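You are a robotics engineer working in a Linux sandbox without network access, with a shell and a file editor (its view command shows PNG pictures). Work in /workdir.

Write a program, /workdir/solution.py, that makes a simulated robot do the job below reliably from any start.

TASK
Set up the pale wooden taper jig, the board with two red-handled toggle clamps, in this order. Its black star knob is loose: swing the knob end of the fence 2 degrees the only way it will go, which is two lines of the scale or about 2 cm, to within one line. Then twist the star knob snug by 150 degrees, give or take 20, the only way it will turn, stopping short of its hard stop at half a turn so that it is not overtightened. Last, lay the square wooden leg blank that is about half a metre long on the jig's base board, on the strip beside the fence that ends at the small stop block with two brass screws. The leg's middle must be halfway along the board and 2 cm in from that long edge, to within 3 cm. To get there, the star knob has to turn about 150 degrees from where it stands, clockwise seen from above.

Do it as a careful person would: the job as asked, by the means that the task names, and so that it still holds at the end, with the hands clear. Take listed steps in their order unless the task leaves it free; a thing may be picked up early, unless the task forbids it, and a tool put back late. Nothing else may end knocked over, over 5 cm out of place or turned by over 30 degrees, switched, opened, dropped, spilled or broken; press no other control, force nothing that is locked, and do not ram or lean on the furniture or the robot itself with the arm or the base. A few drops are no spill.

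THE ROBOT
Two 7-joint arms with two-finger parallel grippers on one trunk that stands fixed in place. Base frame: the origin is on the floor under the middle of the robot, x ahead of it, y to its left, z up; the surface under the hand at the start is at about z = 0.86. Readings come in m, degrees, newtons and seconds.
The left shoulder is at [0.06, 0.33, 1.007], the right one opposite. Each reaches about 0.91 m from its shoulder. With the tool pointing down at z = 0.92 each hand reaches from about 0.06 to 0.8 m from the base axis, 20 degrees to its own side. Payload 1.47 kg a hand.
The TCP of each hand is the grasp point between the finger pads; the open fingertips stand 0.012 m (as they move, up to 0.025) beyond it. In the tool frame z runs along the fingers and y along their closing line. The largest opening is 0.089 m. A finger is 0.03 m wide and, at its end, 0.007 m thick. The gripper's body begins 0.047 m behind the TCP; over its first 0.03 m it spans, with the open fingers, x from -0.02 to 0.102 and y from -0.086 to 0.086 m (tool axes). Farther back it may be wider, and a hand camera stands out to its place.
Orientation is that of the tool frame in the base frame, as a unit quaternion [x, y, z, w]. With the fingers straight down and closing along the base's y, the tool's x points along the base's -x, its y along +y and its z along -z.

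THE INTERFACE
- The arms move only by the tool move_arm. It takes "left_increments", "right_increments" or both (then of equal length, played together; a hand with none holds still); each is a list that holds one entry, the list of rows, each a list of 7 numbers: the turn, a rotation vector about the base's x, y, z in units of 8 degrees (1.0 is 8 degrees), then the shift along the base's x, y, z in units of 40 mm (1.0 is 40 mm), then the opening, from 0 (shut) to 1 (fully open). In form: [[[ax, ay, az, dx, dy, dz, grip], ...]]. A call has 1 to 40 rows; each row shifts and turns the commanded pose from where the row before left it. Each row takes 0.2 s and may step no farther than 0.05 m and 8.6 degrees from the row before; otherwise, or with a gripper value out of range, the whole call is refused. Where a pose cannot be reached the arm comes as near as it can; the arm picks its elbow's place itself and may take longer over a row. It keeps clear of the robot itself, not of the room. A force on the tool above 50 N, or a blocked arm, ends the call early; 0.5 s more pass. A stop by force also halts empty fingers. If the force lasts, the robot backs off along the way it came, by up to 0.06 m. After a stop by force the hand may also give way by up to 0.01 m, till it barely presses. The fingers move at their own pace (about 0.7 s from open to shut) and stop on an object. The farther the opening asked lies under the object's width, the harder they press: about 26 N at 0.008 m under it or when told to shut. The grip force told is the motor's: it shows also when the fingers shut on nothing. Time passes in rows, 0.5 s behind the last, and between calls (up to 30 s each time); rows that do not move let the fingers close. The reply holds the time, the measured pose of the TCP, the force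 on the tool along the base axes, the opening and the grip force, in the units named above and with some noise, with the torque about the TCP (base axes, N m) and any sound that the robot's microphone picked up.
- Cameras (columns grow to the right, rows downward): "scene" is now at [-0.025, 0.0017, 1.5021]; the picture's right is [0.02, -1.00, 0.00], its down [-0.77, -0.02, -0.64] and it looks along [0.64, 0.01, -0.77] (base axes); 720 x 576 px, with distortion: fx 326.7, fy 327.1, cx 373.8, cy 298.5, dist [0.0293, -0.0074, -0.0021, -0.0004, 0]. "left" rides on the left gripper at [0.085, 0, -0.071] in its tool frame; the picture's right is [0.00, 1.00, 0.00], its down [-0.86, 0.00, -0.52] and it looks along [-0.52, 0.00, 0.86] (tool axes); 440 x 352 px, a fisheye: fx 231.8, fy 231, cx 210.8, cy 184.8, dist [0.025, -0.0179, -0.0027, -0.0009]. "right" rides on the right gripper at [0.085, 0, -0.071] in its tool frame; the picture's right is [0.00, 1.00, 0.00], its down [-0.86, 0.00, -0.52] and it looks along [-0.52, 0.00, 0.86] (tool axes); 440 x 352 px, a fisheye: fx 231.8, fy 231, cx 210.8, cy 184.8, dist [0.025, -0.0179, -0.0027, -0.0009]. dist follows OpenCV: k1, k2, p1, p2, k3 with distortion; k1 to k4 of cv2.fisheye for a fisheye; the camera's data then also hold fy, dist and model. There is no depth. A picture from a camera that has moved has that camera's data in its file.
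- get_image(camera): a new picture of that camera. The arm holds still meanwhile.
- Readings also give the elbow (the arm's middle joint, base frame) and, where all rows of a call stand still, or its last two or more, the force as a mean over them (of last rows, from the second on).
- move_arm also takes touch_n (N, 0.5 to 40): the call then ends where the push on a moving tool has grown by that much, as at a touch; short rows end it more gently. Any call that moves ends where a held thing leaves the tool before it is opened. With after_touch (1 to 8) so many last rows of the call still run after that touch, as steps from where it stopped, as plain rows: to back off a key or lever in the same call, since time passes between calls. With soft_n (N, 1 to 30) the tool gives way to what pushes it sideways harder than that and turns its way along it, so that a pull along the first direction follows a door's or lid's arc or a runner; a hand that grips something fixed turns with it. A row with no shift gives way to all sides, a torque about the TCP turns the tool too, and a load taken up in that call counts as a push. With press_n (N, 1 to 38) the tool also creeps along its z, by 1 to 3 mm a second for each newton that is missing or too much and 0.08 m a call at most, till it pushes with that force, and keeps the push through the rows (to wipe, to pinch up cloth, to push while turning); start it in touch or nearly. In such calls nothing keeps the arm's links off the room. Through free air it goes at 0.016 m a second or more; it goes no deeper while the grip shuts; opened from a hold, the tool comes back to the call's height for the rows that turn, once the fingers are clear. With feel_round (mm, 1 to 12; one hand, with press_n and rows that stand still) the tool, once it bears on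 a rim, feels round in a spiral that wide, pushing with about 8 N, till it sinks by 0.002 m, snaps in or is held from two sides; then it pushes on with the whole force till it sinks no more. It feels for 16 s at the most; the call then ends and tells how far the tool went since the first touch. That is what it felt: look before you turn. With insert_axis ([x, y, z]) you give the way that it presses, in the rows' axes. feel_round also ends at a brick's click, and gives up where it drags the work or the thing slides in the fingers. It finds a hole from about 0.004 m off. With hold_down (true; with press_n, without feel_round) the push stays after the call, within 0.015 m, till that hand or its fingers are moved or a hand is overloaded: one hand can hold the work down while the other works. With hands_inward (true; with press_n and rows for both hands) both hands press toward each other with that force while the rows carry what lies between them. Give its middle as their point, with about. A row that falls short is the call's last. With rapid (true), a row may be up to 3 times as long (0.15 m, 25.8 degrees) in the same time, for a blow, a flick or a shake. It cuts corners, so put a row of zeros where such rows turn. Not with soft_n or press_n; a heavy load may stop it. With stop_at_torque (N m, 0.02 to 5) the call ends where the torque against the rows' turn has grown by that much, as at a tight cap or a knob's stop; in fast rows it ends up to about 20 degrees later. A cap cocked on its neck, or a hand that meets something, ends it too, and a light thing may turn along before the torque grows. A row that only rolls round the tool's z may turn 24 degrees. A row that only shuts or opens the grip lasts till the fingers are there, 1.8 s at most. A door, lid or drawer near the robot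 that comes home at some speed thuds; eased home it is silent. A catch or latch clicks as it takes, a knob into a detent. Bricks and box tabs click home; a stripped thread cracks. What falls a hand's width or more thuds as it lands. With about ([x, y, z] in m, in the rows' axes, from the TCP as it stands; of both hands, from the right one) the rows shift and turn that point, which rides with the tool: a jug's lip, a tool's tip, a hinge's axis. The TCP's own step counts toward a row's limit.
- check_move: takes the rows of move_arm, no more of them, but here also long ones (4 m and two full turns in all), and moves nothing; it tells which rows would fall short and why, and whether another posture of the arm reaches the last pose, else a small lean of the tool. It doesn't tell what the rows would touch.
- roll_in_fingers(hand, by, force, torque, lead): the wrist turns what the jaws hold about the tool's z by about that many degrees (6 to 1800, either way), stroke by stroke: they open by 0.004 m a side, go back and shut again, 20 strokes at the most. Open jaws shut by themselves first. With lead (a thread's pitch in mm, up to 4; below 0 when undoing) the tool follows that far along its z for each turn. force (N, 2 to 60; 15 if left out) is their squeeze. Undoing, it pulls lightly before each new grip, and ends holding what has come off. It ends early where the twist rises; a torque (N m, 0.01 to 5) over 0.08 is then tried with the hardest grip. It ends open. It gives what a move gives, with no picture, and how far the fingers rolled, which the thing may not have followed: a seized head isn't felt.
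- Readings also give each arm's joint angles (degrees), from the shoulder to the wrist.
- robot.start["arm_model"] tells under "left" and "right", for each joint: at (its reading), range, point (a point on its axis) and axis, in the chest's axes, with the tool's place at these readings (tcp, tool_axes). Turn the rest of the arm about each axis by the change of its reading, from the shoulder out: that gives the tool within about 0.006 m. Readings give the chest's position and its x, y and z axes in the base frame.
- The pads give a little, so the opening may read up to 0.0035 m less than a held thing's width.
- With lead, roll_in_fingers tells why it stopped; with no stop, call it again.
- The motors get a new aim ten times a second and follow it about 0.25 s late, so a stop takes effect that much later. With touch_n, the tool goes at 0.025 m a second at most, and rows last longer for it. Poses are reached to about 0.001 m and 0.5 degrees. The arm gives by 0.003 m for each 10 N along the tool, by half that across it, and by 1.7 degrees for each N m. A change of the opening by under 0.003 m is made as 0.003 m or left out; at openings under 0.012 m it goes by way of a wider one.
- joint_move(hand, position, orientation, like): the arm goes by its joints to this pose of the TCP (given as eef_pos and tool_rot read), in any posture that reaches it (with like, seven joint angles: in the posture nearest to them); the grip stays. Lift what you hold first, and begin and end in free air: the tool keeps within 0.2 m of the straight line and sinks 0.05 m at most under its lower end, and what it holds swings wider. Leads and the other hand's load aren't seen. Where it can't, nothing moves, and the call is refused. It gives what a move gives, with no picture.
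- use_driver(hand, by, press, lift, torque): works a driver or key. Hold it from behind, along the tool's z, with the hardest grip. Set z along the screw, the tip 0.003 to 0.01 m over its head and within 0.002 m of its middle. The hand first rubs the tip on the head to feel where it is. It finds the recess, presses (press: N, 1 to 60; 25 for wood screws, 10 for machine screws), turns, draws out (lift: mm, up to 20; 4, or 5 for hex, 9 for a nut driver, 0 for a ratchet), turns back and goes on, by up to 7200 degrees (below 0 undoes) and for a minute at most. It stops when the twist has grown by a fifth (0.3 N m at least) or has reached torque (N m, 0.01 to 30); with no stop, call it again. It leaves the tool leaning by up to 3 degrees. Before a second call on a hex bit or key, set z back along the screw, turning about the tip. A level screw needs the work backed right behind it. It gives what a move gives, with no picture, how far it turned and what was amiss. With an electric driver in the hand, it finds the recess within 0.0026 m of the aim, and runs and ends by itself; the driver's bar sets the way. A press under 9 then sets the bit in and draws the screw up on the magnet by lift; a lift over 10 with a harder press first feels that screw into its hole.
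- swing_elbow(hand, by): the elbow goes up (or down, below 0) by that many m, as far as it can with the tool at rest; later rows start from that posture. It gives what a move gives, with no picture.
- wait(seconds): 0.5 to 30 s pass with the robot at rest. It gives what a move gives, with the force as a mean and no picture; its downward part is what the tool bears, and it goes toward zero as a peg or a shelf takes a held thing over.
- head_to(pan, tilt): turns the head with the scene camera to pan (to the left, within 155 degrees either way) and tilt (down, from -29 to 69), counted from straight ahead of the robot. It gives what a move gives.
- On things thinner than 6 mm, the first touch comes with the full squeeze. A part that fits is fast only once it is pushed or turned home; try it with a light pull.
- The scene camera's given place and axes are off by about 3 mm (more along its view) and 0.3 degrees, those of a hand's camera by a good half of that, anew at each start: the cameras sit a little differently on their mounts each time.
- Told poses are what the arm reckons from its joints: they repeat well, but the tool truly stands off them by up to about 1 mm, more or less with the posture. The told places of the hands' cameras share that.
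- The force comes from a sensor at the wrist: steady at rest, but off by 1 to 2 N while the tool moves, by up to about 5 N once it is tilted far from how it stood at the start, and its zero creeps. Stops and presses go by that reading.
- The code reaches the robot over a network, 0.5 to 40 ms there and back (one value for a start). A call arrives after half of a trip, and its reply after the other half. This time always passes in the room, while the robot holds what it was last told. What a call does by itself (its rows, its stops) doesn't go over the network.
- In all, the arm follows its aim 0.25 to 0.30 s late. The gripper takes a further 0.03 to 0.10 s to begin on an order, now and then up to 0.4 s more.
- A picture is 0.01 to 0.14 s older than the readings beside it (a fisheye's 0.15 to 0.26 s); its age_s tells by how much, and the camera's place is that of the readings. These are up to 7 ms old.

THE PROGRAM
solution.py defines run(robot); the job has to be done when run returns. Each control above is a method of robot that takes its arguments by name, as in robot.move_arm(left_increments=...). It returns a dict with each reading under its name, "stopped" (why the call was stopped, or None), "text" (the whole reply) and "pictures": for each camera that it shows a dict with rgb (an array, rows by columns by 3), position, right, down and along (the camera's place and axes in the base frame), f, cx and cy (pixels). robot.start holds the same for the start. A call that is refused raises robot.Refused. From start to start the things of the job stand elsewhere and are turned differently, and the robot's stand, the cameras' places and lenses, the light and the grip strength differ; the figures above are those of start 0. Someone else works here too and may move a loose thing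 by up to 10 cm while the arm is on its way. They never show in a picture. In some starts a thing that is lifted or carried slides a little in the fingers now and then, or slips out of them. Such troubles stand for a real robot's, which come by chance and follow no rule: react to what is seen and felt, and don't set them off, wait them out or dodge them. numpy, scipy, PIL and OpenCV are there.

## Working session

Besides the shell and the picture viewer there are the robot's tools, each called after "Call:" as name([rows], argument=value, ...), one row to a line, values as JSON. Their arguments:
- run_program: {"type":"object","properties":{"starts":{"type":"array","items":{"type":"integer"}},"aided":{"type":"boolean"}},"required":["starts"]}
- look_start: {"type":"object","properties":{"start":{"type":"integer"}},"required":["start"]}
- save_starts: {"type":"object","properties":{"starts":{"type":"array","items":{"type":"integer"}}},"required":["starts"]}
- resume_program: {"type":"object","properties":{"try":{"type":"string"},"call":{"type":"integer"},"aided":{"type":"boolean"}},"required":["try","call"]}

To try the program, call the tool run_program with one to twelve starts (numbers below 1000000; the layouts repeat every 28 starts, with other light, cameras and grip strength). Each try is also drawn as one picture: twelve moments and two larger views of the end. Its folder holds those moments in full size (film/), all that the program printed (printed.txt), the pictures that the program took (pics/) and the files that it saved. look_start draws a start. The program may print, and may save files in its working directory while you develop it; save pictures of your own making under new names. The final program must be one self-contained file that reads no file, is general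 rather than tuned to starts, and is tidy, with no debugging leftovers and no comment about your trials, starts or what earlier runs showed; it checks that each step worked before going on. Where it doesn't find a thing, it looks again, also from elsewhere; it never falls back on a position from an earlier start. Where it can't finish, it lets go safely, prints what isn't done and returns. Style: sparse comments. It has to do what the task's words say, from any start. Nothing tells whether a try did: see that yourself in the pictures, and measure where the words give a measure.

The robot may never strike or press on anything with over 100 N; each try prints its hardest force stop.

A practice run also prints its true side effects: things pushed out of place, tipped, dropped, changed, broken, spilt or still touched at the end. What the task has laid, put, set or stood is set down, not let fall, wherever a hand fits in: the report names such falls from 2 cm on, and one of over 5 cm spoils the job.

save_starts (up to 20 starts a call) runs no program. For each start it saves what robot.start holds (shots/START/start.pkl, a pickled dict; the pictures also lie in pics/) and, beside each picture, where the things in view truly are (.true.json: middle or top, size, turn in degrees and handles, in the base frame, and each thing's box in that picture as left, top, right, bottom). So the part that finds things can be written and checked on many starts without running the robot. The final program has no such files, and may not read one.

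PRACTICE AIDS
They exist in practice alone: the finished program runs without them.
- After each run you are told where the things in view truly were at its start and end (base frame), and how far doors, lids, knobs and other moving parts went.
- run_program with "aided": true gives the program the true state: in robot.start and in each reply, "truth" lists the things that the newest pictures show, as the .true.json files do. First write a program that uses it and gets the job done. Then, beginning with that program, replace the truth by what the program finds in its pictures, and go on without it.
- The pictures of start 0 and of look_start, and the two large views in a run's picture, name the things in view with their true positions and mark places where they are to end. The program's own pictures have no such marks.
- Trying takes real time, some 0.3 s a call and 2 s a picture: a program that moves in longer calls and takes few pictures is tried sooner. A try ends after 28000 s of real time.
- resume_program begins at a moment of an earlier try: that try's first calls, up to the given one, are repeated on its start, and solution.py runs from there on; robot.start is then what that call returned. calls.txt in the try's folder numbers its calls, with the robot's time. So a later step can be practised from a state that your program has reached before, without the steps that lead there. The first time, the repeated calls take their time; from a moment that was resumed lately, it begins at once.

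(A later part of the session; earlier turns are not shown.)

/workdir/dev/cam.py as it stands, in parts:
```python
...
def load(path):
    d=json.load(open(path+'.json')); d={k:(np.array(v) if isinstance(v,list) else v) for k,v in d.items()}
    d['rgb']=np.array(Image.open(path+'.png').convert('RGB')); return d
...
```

```bash
cd /workdir && ls runs/021_start4039/pics | grep -v json | tr '\n' ' '; echo; ls runs/022_start4045/pics | grep -v json | tr '\n' ' '; echo; cut -c1-60 runs/022_start4045/calls.txt | sed -n '60,200p' | tr '\n' ';'; echo; cat runs/021_start4039/pics/$(ls runs/021_start4039/pics | grep json | tail -1)
```

```text
000_left.png 000_right.png 000_scene.png 006_scene.png 011_right.png 014_right.png 017_right.png 027_right.png 029_right.png 033_right.png 035_right.png 045_right.png 049_right.png 051_right.png 061_right.png 065_right.png 068_right.png 078_right.png 083_scene.png 087_left.png 088_scene.png 092_left.png 093_scene.png 098_left.png 099_scene.png 101_left.png 102_scene.png 104_left.png 105_scene.png 111_left.png 112_scene.png 116_left.png 117_scene.png 121_left.png 122_scene.png 124_left.png 125_scene.png 128_left.png 129_scene.png 132_left.png 133_scene.png 140_left.png 141_scene.png 144_left.png 145_scene.png 149_left.png 150_scene.png 158_left.png 159_scene.png 162_left.png 163_scene.png 172_left.png 173_scene.png 
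000_left.png 000_right.png 000_scene.png 006_scene.png 011_right.png 014_right.png 017_right.png 027_right.png 029_right.png 033_right.png 035_right.png 045_right.png 049_right.png 051_right.png 061_right.png 065_right.png 067_right.png 077_right.png 082_scene.png 085_left.png 086_scene.png 090_left.png 091_scene.png 096_left.png 097_scene.png 099_left.png 100_scene.png 106_left.png 107_scene.png 111_left.png 112_scene.png 116_left.png 117_scene.png 124_left.png 125_scene.png 128_left.png 129_scene.png 133_left.png 134_scene.png 142_left.png 143_scene.png 146_left.png 147_scene.png 156_left.png 157_scene.png 
60 94.2 s move_arm;61 95.3 s move_arm;62 96.7 s move_arm;63 96.7 s get_image;64 98.5 s move_arm;65 101.6 s joint_move;66 102.6 s head_to;67 102.6 s get_image;68 105.8 s joint_move;69 107.5 s move_arm;70 107.5 s get_image;71 107.5 s get_image;72 111.3 s move_arm;73 115.7 s move_arm;74 115.7 s get_image;75 115.7 s get_image;76 119.1 s move_arm;77 120.6 s move_arm;78 122.9 s move_arm;79 122.9 s get_image;80 122.9 s get_image;81 124.1 s move_arm;82 124.1 s get_image;83 124.1 s get_image;84 125.8 s move_arm;85 127.5 s move_arm;86 128.7 s move_arm;87 132.2 s move_arm;88 132.2 s get_image;89 132.2 s get_image;90 136.0 s move_arm;91 140.4 s move_arm;92 140.4 s get_image;93 140.4 s get_image;94 143.8 s move_arm;95 145.4 s move_arm;96 147.1 s move_arm;97 147.1 s get_image;98 147.1 s get_image;99 150.8 s move_arm;100 152.3 s move_arm;101 154.1 s move_arm;102 155.2 s move_arm;103 158.8 s move_arm;104 158.8 s get_image;105 158.8 s get_image;106 162.6 s move_arm;107 166.9 s move_arm;108 166.9 s get_image;109 167.0 s get_image;110 170.4 s move_arm;111 171.9 s move_arm;112 173.7 s move_arm;113 173.7 s get_image;114 173.7 s get_image;115 177.7 s move_arm;116 179.6 s move_arm;117 181.3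 s move_arm;118 183.1 s move_arm;119 184.4 s move_arm;120 188.0 s move_arm;121 188.0 s get_image;122 188.0 s get_image;123 191.8 s move_arm;124 195.2 s move_arm;125 195.2 s get_image;126 195.2 s get_image;127 197.8 s move_arm;128 199.3 s move_arm;129 200.7 s move_arm;130 202.0 s move_arm;131 203.7 s move_arm;132 204.9 s move_arm;133 208.4 s move_arm;134 208.4 s get_image;135 208.4 s get_image;136 209.9 s move_arm;137 213.4 s joint_move;
{"position": [-0.0229, 0.015, 1.5077], "right": [0.1866, -0.9824, 0.0], "down": [-0.7059, -0.1341, -0.6955], "along": [0.6833, 0.1297, -0.7186], "f": 366.1, "cx": 373.8, "cy": 298.5, "fy": 366.5, "dist": [0.0293, -0.0074, -0.0021, -0.0004, 0], "model": "radial", "age_s": 0.049}
```

```bash
cd /workdir && cat > /tmp/sheet.py <<'E'
import sys,json
from PIL import Image,ImageDraw
def sheet(run,names,out):
    W,H=440,352
    im=Image.new("RGB",(W*4,H*((len(names)+3)//4)))
    for i,n in enumerate(names):
        p=Image.open(f"{run}/pics/{n}_left.png").convert("RGB")
        j=json.load(open(f"{run}/pics/{n}_left.json"))
        ImageDraw.Draw(p).text((60,10),f"{n} cam {j['position']}",fill=(255,255,0))
        im.paste(p,(W*(i%4),H*(i//4)))
    im.save(out)
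sheet("runs/021_start4039",["098","101","104","111","121","124","128","132"],"/tmp/s4039.png")
sheet("runs/022_start4045",["090","096","099","106","111","116","124","133"],"/tmp/s4045.png")
E
python /tmp/sheet.py
```

```text
(no output)
```

View /tmp/s4039.png

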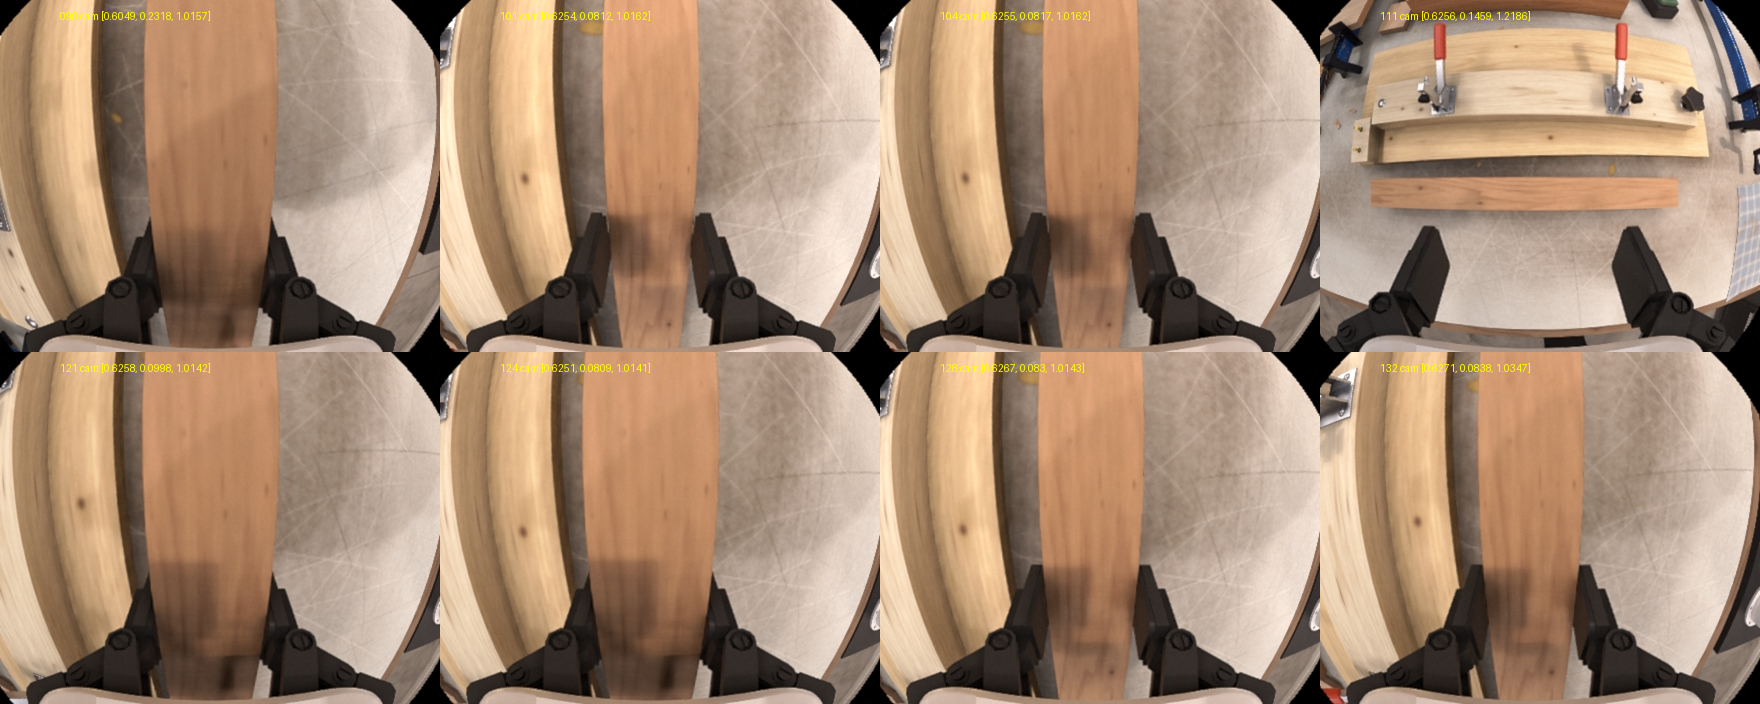

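View /tmp/s4045.png

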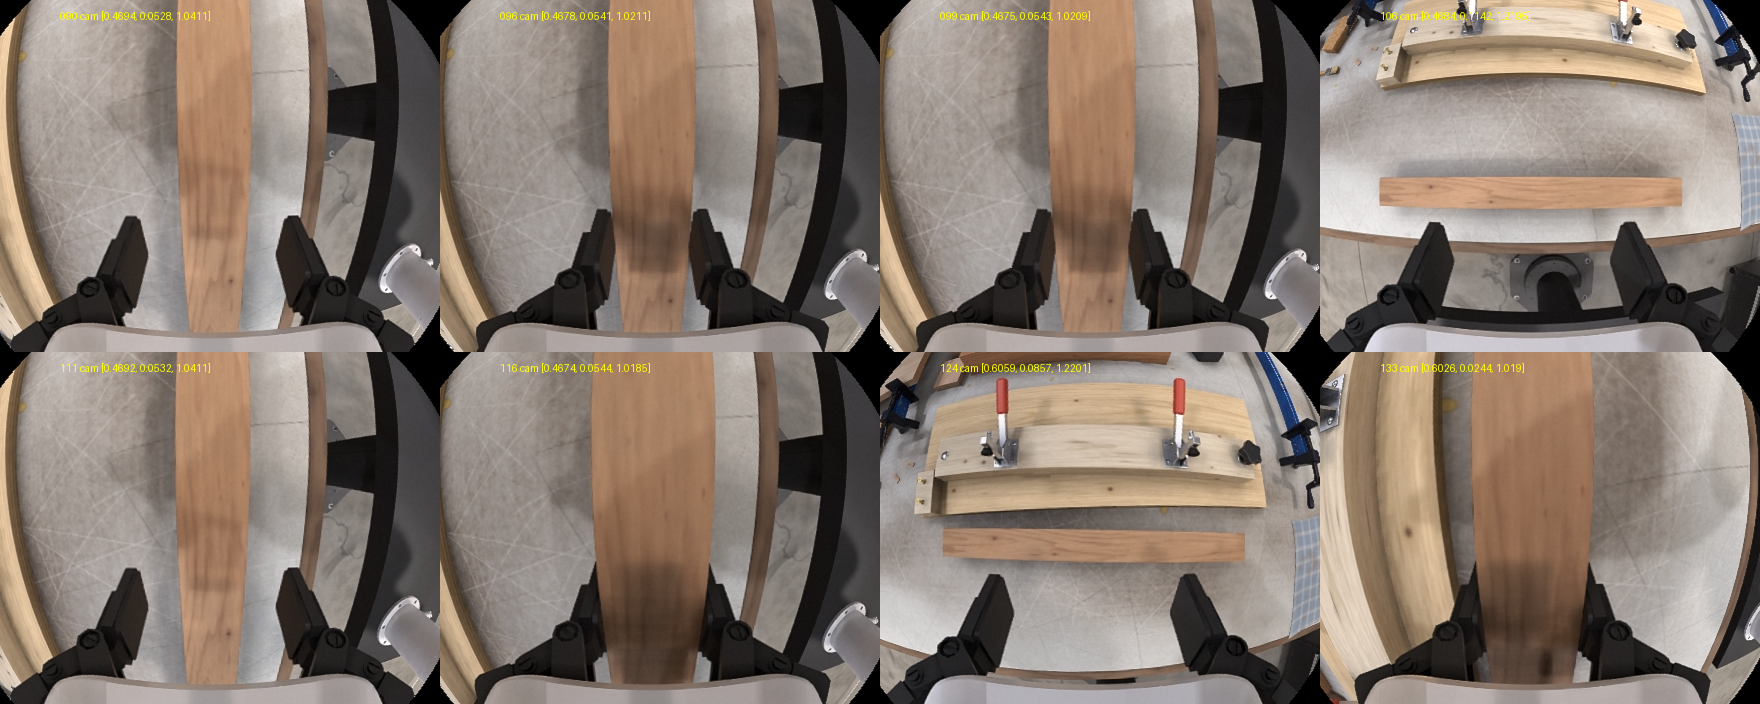

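```bash
cd /workdir && cat > /tmp/chk2.py <<'E'
import numpy as np
rows=[(4032,.582,-.019,-90,.484,-.013,2.1,149.4),(4033,.783,.08,-90,.686,.087,2.2,150.1),(4034,.784,.13,-90,.683,.137,2,150.1),(4035,.583,.08,-90,.485,.085,2.3,149.9),
(4036,.701,.047,-90,.605,.051,2.1,149.6),(4037,.782,.03,-90,.687,.033,2.2,149.4),(4038,.793,-.017,-87,.696,-.018,2.1,150.4),(4039,.798,.145,-88,.704,.145,1.6,149.9),
(4040,.647,-.511,-125,.57,-.455,2,149.5),(4041,.633,.03,-90,.536,.035,1.9,150.3),(4042,.729,.073,-98,.636,.093,1.9,150.3),(4043,.798,.047,-94,.702,.057,1.6,149.7),
(4044,.762,.074,-77,.666,.057,1.9,150.1),(4045,.783,.08,-90,.684,.087,2,149.6),(4046,.764,.102,-90,.669,.107,2.1,150),(4047,.67,.091,-90,.577,.098,2,149.7)]
for s,x,y,t,lx,ly,f,k in rows:
    c,n=np.cos(np.radians(t)),np.sin(np.radians(t));d=np.array([lx-x,ly-y])
    a,b=d@[c,n],d@[-n,c]
    print(s,f"along {a*1000:.0f} mm, in from edge {(b+.117)*1000:.0f} mm, miss {np.hypot(a,b+.097)*1000:.0f} mm; fence {f}; knob {k}")
E
python /tmp/chk2.py
echo; for d in runs/02[012]_start*; do echo -n "$(basename $d): "; awk '{c=substr($4,1,1); if($4=="get_image")c="P"; if($4=="joint_move")c="J"; if($4=="head_to")c="H"; if($4=="move_arm")c="."; printf c}' $d/calls.txt; echo; done
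echo; cmp solution.py runs/022_start4047/solution.py && cmp solution.py runs/020_start4020/solution.py && echo same_file; cp solution.py dev/final_v2.py
grep -nE "truth|open\(|pickle|imwrite|TRACE|trace" solution.py; awk 'length>120' solution.py | wc -l
```

```text
4032 along -6 mm, in from edge 19 mm, miss 6 mm; fence 2.1; knob 149.4
4033 along -7 mm, in from edge 20 mm, miss 7 mm; fence 2.2; knob 150.1
4034 along -7 mm, in from edge 16 mm, miss 8 mm; fence 2; knob 150.1
4035 along -5 mm, in from edge 19 mm, miss 5 mm; fence 2.3; knob 149.9
4036 along -4 mm, in from edge 21 mm, miss 4 mm; fence 2.1; knob 149.6
4037 along -3 mm, in from edge 22 mm, miss 4 mm; fence 2.2; knob 149.4
4038 along -4 mm, in from edge 20 mm, miss 4 mm; fence 2.1; knob 150.4
4039 along -3 mm, in from edge 23 mm, miss 4 mm; fence 1.6; knob 149.9
4040 along -2 mm, in from edge 22 mm, miss 2 mm; fence 2; knob 149.5
4041 along -5 mm, in from edge 20 mm, miss 5 mm; fence 1.9; knob 150.3
4042 along -7 mm, in from edge 22 mm, miss 7 mm; fence 1.9; knob 150.3
4043 along -3 mm, in from edge 21 mm, miss 3 mm; fence 1.6; knob 149.7
4044 along -5 mm, in from edge 20 mm, miss 5 mm; fence 1.9; knob 150.1
4045 along -7 mm, in from edge 18 mm, miss 7 mm; fence 2; knob 149.6
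4046 along -5 mm, in from edge 22 mm, miss 5 mm; fence 2.1; knob 150
4047 along -7 mm, in from edge 24 mm, miss 8 mm; fence 2; knob 149.7

020_start4020: JJHPHJ.P..P.P.......P.P..P.P.......P..P.P.......P..P.P.......P.JHPJ.PP..PP...PP.PP......PP..PP.......PP.J
020_start4021: J.JHPHJ.P..P.P.......P.P..P.P.......P..P.P.......P..P.P.......P.JHPJ.PP..PP...PP.PP..PP....PP..PP.......PP.J
020_start4022: .JJHPHJ.P..P.P.......P.P..P.P.......P..P.P.......P..P.P.......P.JHPJ.PP..PP...PP.PP......PP..PP.......PP.J
020_start4023: J.JHPHJ.P..P.P.......P.P..P.P.......P..P.P.......P..P.P.......P.JHPJ.PP..PP...PP.PP..PP......PP..PP.......PP.J
020_start4024: J.JHPHJ.P..P.P.......P.P..P.P.......P..P.P.......P..P.P.......P.JHPJ.PP..PP...PP.PP......PP..PP.......PP.J
020_start4025: .JJHPHJ.P..P.P.......P.P..P.P.......P..P.P.......P..P.P.......P.JHPJ.PP..PP...PP.PP..PP......PP..PP.......PP.J
020_start4026: .JJHPHJ.P..P.P.......P.P..P.P.......P..P.P.......P..P.P.......P.JHPJ.PP..PP...PP.PP......PP..PP.......PP.J
020_start4027: .J.JHPHJ.P..P.P.......P.P..P.P.......P..P.P.......P..P.P.......P.JHPJ.PP..PP...PP.PP......PP..PP.......PP.J
020_start4028: .JJHPHJ.P..P.P.......P.P..P.P.......P..P.P.......P..P.P.......P.JHPJ.PP..PP...PP.PP......PP..PP.......PP.J
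020_start4029: J.JHPHJ.P..P.P.......P.P..P.P.......P..P.P.......P..P.P.......P.JHPJ.PP..PP...PP.PP......PP..PP.......PP.J
020_start4030: .JJHPHJ.P..P.P.......P.P..P.P.......P..P.P.......P..P.P.......P.JHPJ.PP..PP...PP.PP......PP..PP.......PP.J
020_start4031: J.JHPHJ.P..P.P.......P.P..P.P.......P..P.P.......P..P.P.......P.JHPJ.PP..PP...PP..PP......PP..PP.......PP.J
021_start4032: .JJHPHJ.P..P.P.......P.P..P.P.......P..P.P.......P..P.P.......P.JHPJ.PP..PP...PP.PP......PP..PP.......PP.J
021_start4033: JJHPHJ.P..P.P.......P.P..P.P.......P..P.P.......P..P.P.......P.JHPJ.PP..PP...PP.PP......PP..PP.......PP.J
021_start4034: JJHPHJ.P..P.P.......P.P..P.P.......P..P.P.......P..P.P.......P.JHPJ.PP..PP...PP..PP..PP......PP..PP.......PP.J
021_start4035: J.JHPHJ.P..P.P.......P.P..P.P.......P..P.P.......P..P.P.......P.JHPJ.PP..PP...PP.PP......PP..PP.......PP.J
021_start4036: .JJHPHJ.P..P.P.......P.P..P.P.......P..P.P.......P..P.P.......P.JHPJ.PP..PP...PP.PP......PP..PP.......PP.J
021_start4037: .J.JHPHJ.P..P.P.......P..P.P.......P.P..P.P.......P..P.P.......P..P.P.......P.JHPJ.PP..PP...PP.PP......PP..PP.......PP.J
021_start4038: J.JHPHJ.P..P.P.......P.P..P.P.......P..P.P.......P..P.P.......P.JHPJ.PP..PP...PP.PP......PP..PP.......PP.J
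021_start4039: .JJHPHJ.P..P.P.......P.P..P.P.......P..P.P.......P..P.P.......P.JHPJ.PP..PP...PP.PP.PP....PP..PP...PP.PP..PP..PP.....PP..PP...PP......PP..PP.......PP.J
021_start4040: .JJHPHJ.P..P.P.......P.P..P.P.......P..P.P.......P..P.P.......P.JHPJ.PP..PP...PP.PP......PP..PP.......PP.J
021_start4041: JJHPHJ.P..P.P.......P.P..P.P.......P..P.P.......P..P.P.......P.JHPJ.PP..PP...PP.PP......PP..PP.......PP.J
021_start4042: .JJHPHJ.P..P.P.......P.P..P.P.......P..P.P.......P..P.P.......P.JHPJ.PP..PP...PP.PP......PP..PP.......PP.J
021_start4043: .JJHPHJ.P..P.P.......P.P..P.P.......P..P.P.......P..P.P.......P.JHPJ.PP..PP...PP.PP......PP..PP.......PP.J
022_start4044: J.JHPHJ.P..P.P.......P.P..P.P.......P..P.P.......P..P.P.......P.JHPJ.PP..PP...PP.PP......PP..PP.......PP.J
022_start4045: .JJHPHJ.P..P.P.......P.P..P.P.......P..P.P.......P..P.P.......P.JHPJ.PP..PP...PP.PP....PP..PP...PP.....PP..PP...PP......PP..PP.......PP.J
022_start4046: JJHPHJ.P..P.P.......P.P..P.P.......P..P.P.......P..P.P.......P.JHPJ.PP..PP...PP.PP......PP..PP.......PP.J
022_start4047: .J.JHPHJ.P..P.P.......P.P..P.P.......P..P.P.......P..P.P.......P.JHPJ.PP..PP...PP.PP......PP..PP.......PP.J

same_file
0
```

```bash
cd /workdir && for s in 020_start4020 020_start4021 020_start4023 020_start4025 021_start4034; do echo == $s; cut -c1-40 runs/$s/calls.txt | sed -n '74,100p' | tr '\n' ';'; echo; ls runs/$s/pics | grep -v json | tail -18 | tr '\n' ' '; echo; done
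```

```text
== 020_start4020
74 117.6 s get_image;75 121.2 s move_arm;76 122.8 s move_arm;77 124.6 s move_arm;78 124.6 s get_image;79 124.7 s get_image;80 127.3 s move_arm;81 127.4 s get_image;82 127.4 s get_image;83 131.2 s move_arm;84 132.9 s move_arm;85 134.2 s move_arm;86 136.0 s move_arm;87 137.4 s move_arm;88 140.9 s move_arm;89 141.0 s get_image;90 141.0 s get_image;91 144.8 s move_arm;92 148.2 s move_arm;93 148.2 s get_image;94 148.3 s get_image;95 150.9 s move_arm;96 152.5 s move_arm;97 153.8 s move_arm;98 155.2 s move_arm;99 157.0 s move_arm;100 158.1 s move_arm;
065_right.png 067_right.png 077_right.png 082_scene.png 085_left.png 086_scene.png 090_left.png 091_scene.png 096_left.png 097_scene.png 099_left.png 100_scene.png 108_left.png 109_scene.png 112_left.png 113_scene.png 122_left.png 123_scene.png 
== 020_start4021
74 124.5 s get_image;75 124.5 s get_image;76 128.2 s move_arm;77 129.7 s move_arm;78 131.4 s move_arm;79 131.4 s get_image;80 131.5 s get_image;81 134.3 s move_arm;82 134.3 s get_image;83 134.3 s get_image;84 138.1 s move_arm;85 139.6 s move_arm;86 139.6 s get_image;87 139.6 s get_image;88 141.2 s move_arm;89 143.0 s move_arm;90 144.3 s move_arm;91 147.8 s move_arm;92 147.8 s get_image;93 147.9 s get_image;94 151.7 s move_arm;95 155.0 s move_arm;96 155.0 s get_image;97 155.1 s get_image;98 157.7 s move_arm;99 159.0 s move_arm;100 160.3 s move_arm;
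079_left.png 084_scene.png 088_left.png 089_scene.png 093_left.png 094_scene.png 099_left.png 100_scene.png 102_left.png 103_scene.png 106_left.png 107_scene.png 113_left.png 114_scene.png 117_left.png 118_scene.png 127_left.png 128_scene.png 
== 020_start4023
74 122.8 s get_image;75 122.8 s get_image;76 126.2 s move_arm;77 127.8 s move_arm;78 129.6 s move_arm;79 129.6 s get_image;80 129.7 s get_image;81 133.8 s move_arm;82 133.8 s get_image;83 133.8 s get_image;84 135.1 s move_arm;85 136.1 s move_arm;86 136.1 s get_image;87 136.2 s get_image;88 140.4 s move_arm;89 142.3 s move_arm;90 143.7 s move_arm;91 145.5 s move_arm;92 146.9 s move_arm;93 150.5 s move_arm;94 150.6 s get_image;95 150.6 s get_image;96 154.5 s move_arm;97 157.9 s move_arm;98 157.9 s get_image;99 157.9 s get_image;100 160.6 s move_arm;
079_right.png 083_scene.png 087_right.png 088_scene.png 092_right.png 093_scene.png 098_right.png 099_scene.png 101_right.png 102_scene.png 105_right.png 106_scene.png 114_right.png 115_scene.png 118_right.png 119_scene.png 128_right.png 129_scene.png 
== 020_start4025
74 117.7 s get_image;75 117.8 s get_image;76 121.5 s move_arm;77 123.0 s move_arm;78 124.8 s move_arm;79 124.8 s get_image;80 124.9 s get_image;81 128.6 s move_arm;82 128.6 s get_image;83 128.6 s get_image;84 132.5 s move_arm;85 133.8 s move_arm;86 133.8 s get_image;87 133.8 s get_image;88 135.2 s move_arm;89 136.6 s move_arm;90 137.7 s move_arm;91 139.5 s move_arm;92 140.9 s move_arm;93 144.5 s move_arm;94 144.5 s get_image;95 144.5 s get_image;96 148.4 s move_arm;97 151.8 s move_arm;98 151.8 s get_image;99 151.8 s get_image;100 154.5 s move_arm;
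078_right.png 083_scene.png 086_left.png 087_scene.png 091_left.png 092_scene.png 097_left.png 098_scene.png 100_left.png 101_scene.png 104_left.png 105_scene.png 113_left.png 114_scene.png 117_left.png 118_scene.png 127_left.png 128_scene.png 
== 021_start4034
74 116.2 s get_image;75 119.7 s move_arm;76 121.2 s move_arm;77 123.0 s move_arm;78 123.0 s get_image;79 123.0 s get_image;80 124.3 s move_arm;81 127.8 s move_arm;82 127.8 s get_image;83 127.8 s get_image;84 129.3 s move_arm;85 130.3 s move_arm;86 130.3 s get_image;87 130.3 s get_image;88 134.3 s move_arm;89 136.3 s move_arm;90 137.6 s move_arm;91 139.4 s move_arm;92 140.7 s move_arm;93 145.0 s move_arm;94 145.1 s get_image;95 145.1 s get_image;96 149.0 s move_arm;97 152.3 s move_arm;98 152.3 s get_image;99 152.4 s get_image;100 155.0 s move_arm;
076_right.png 081_scene.png 085_left.png 086_scene.png 090_left.png 091_scene.png 096_left.png 097_scene.png 100_left.png 101_scene.png 104_left.png 105_scene.png 114_left.png 115_scene.png 118_left.png 119_scene.png 128_left.png 129_scene.png 
```

```bash
cd /workdir && cat > /tmp/sheet2.py <<'E'
import json
from PIL import Image,ImageDraw
rows=[("020_start4021","left",["099","102","106","113"]),("020_start4023","right",["098","101","105","114"]),("020_start4025","left",["097","100","104","113"]),("021_start4034","left",["096","100","104","114"])]
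W,H=440,352
im=Image.new("RGB",(W*4,H*4))
for r,(run,side,names) in enumerate(rows):
    for i,n in enumerate(names):
        p=Image.open(f"runs/{run}/pics/{n}_{side}.png").convert("RGB")
        j=json.load(open(f"runs/{run}/pics/{n}_{side}.json"))
        ImageDraw.Draw(p).text((60,10),f"{run[-4:]} {n} cam {j['position']}",fill=(255,255,0))
        im.paste(p,(W*i,H*r))
im.save("/tmp/s2.png")
E
python /tmp/sheet2.py
```

```text
(no output)
```

View /tmp/s2.png

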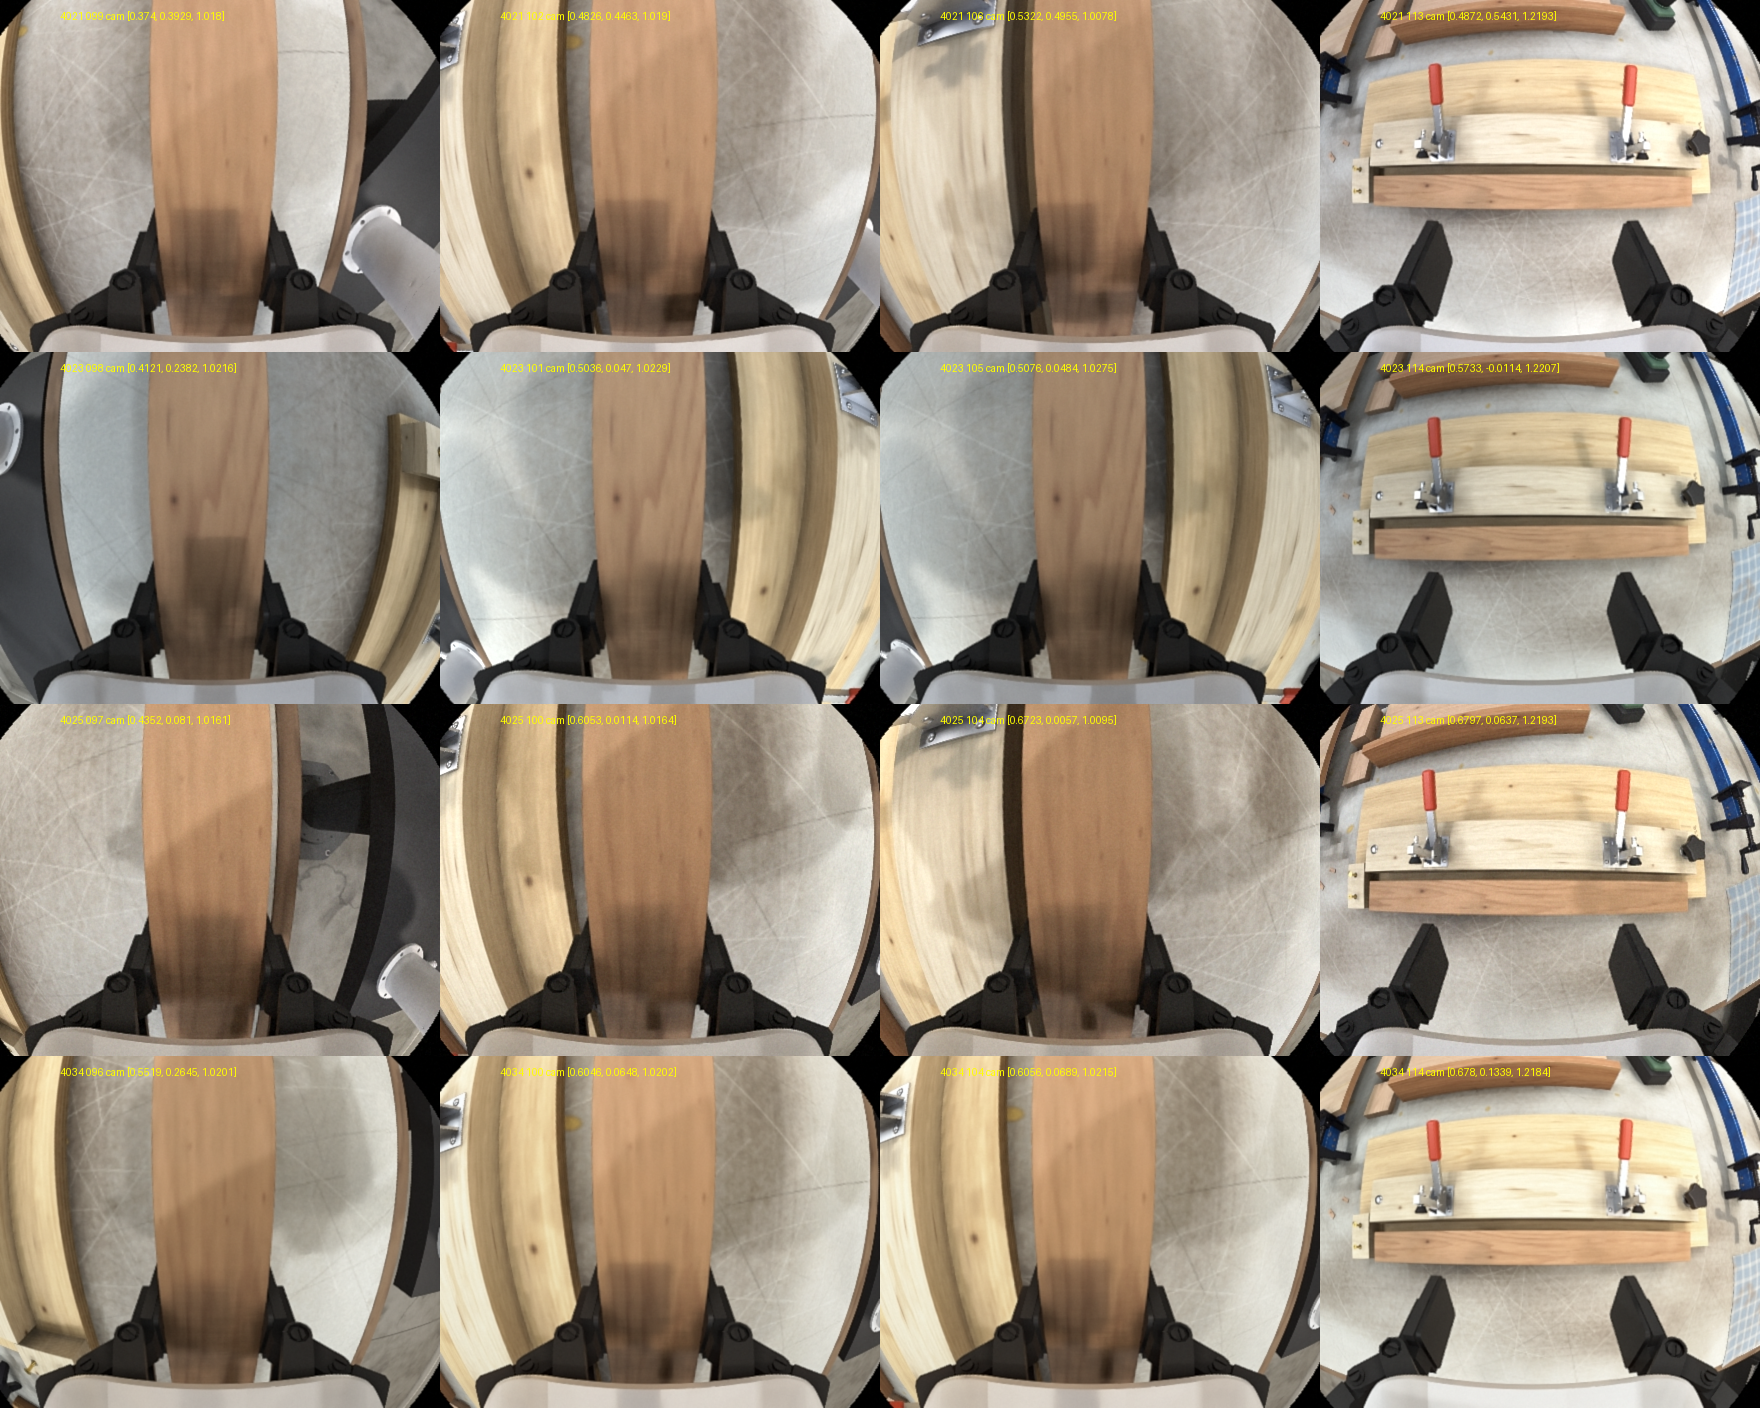

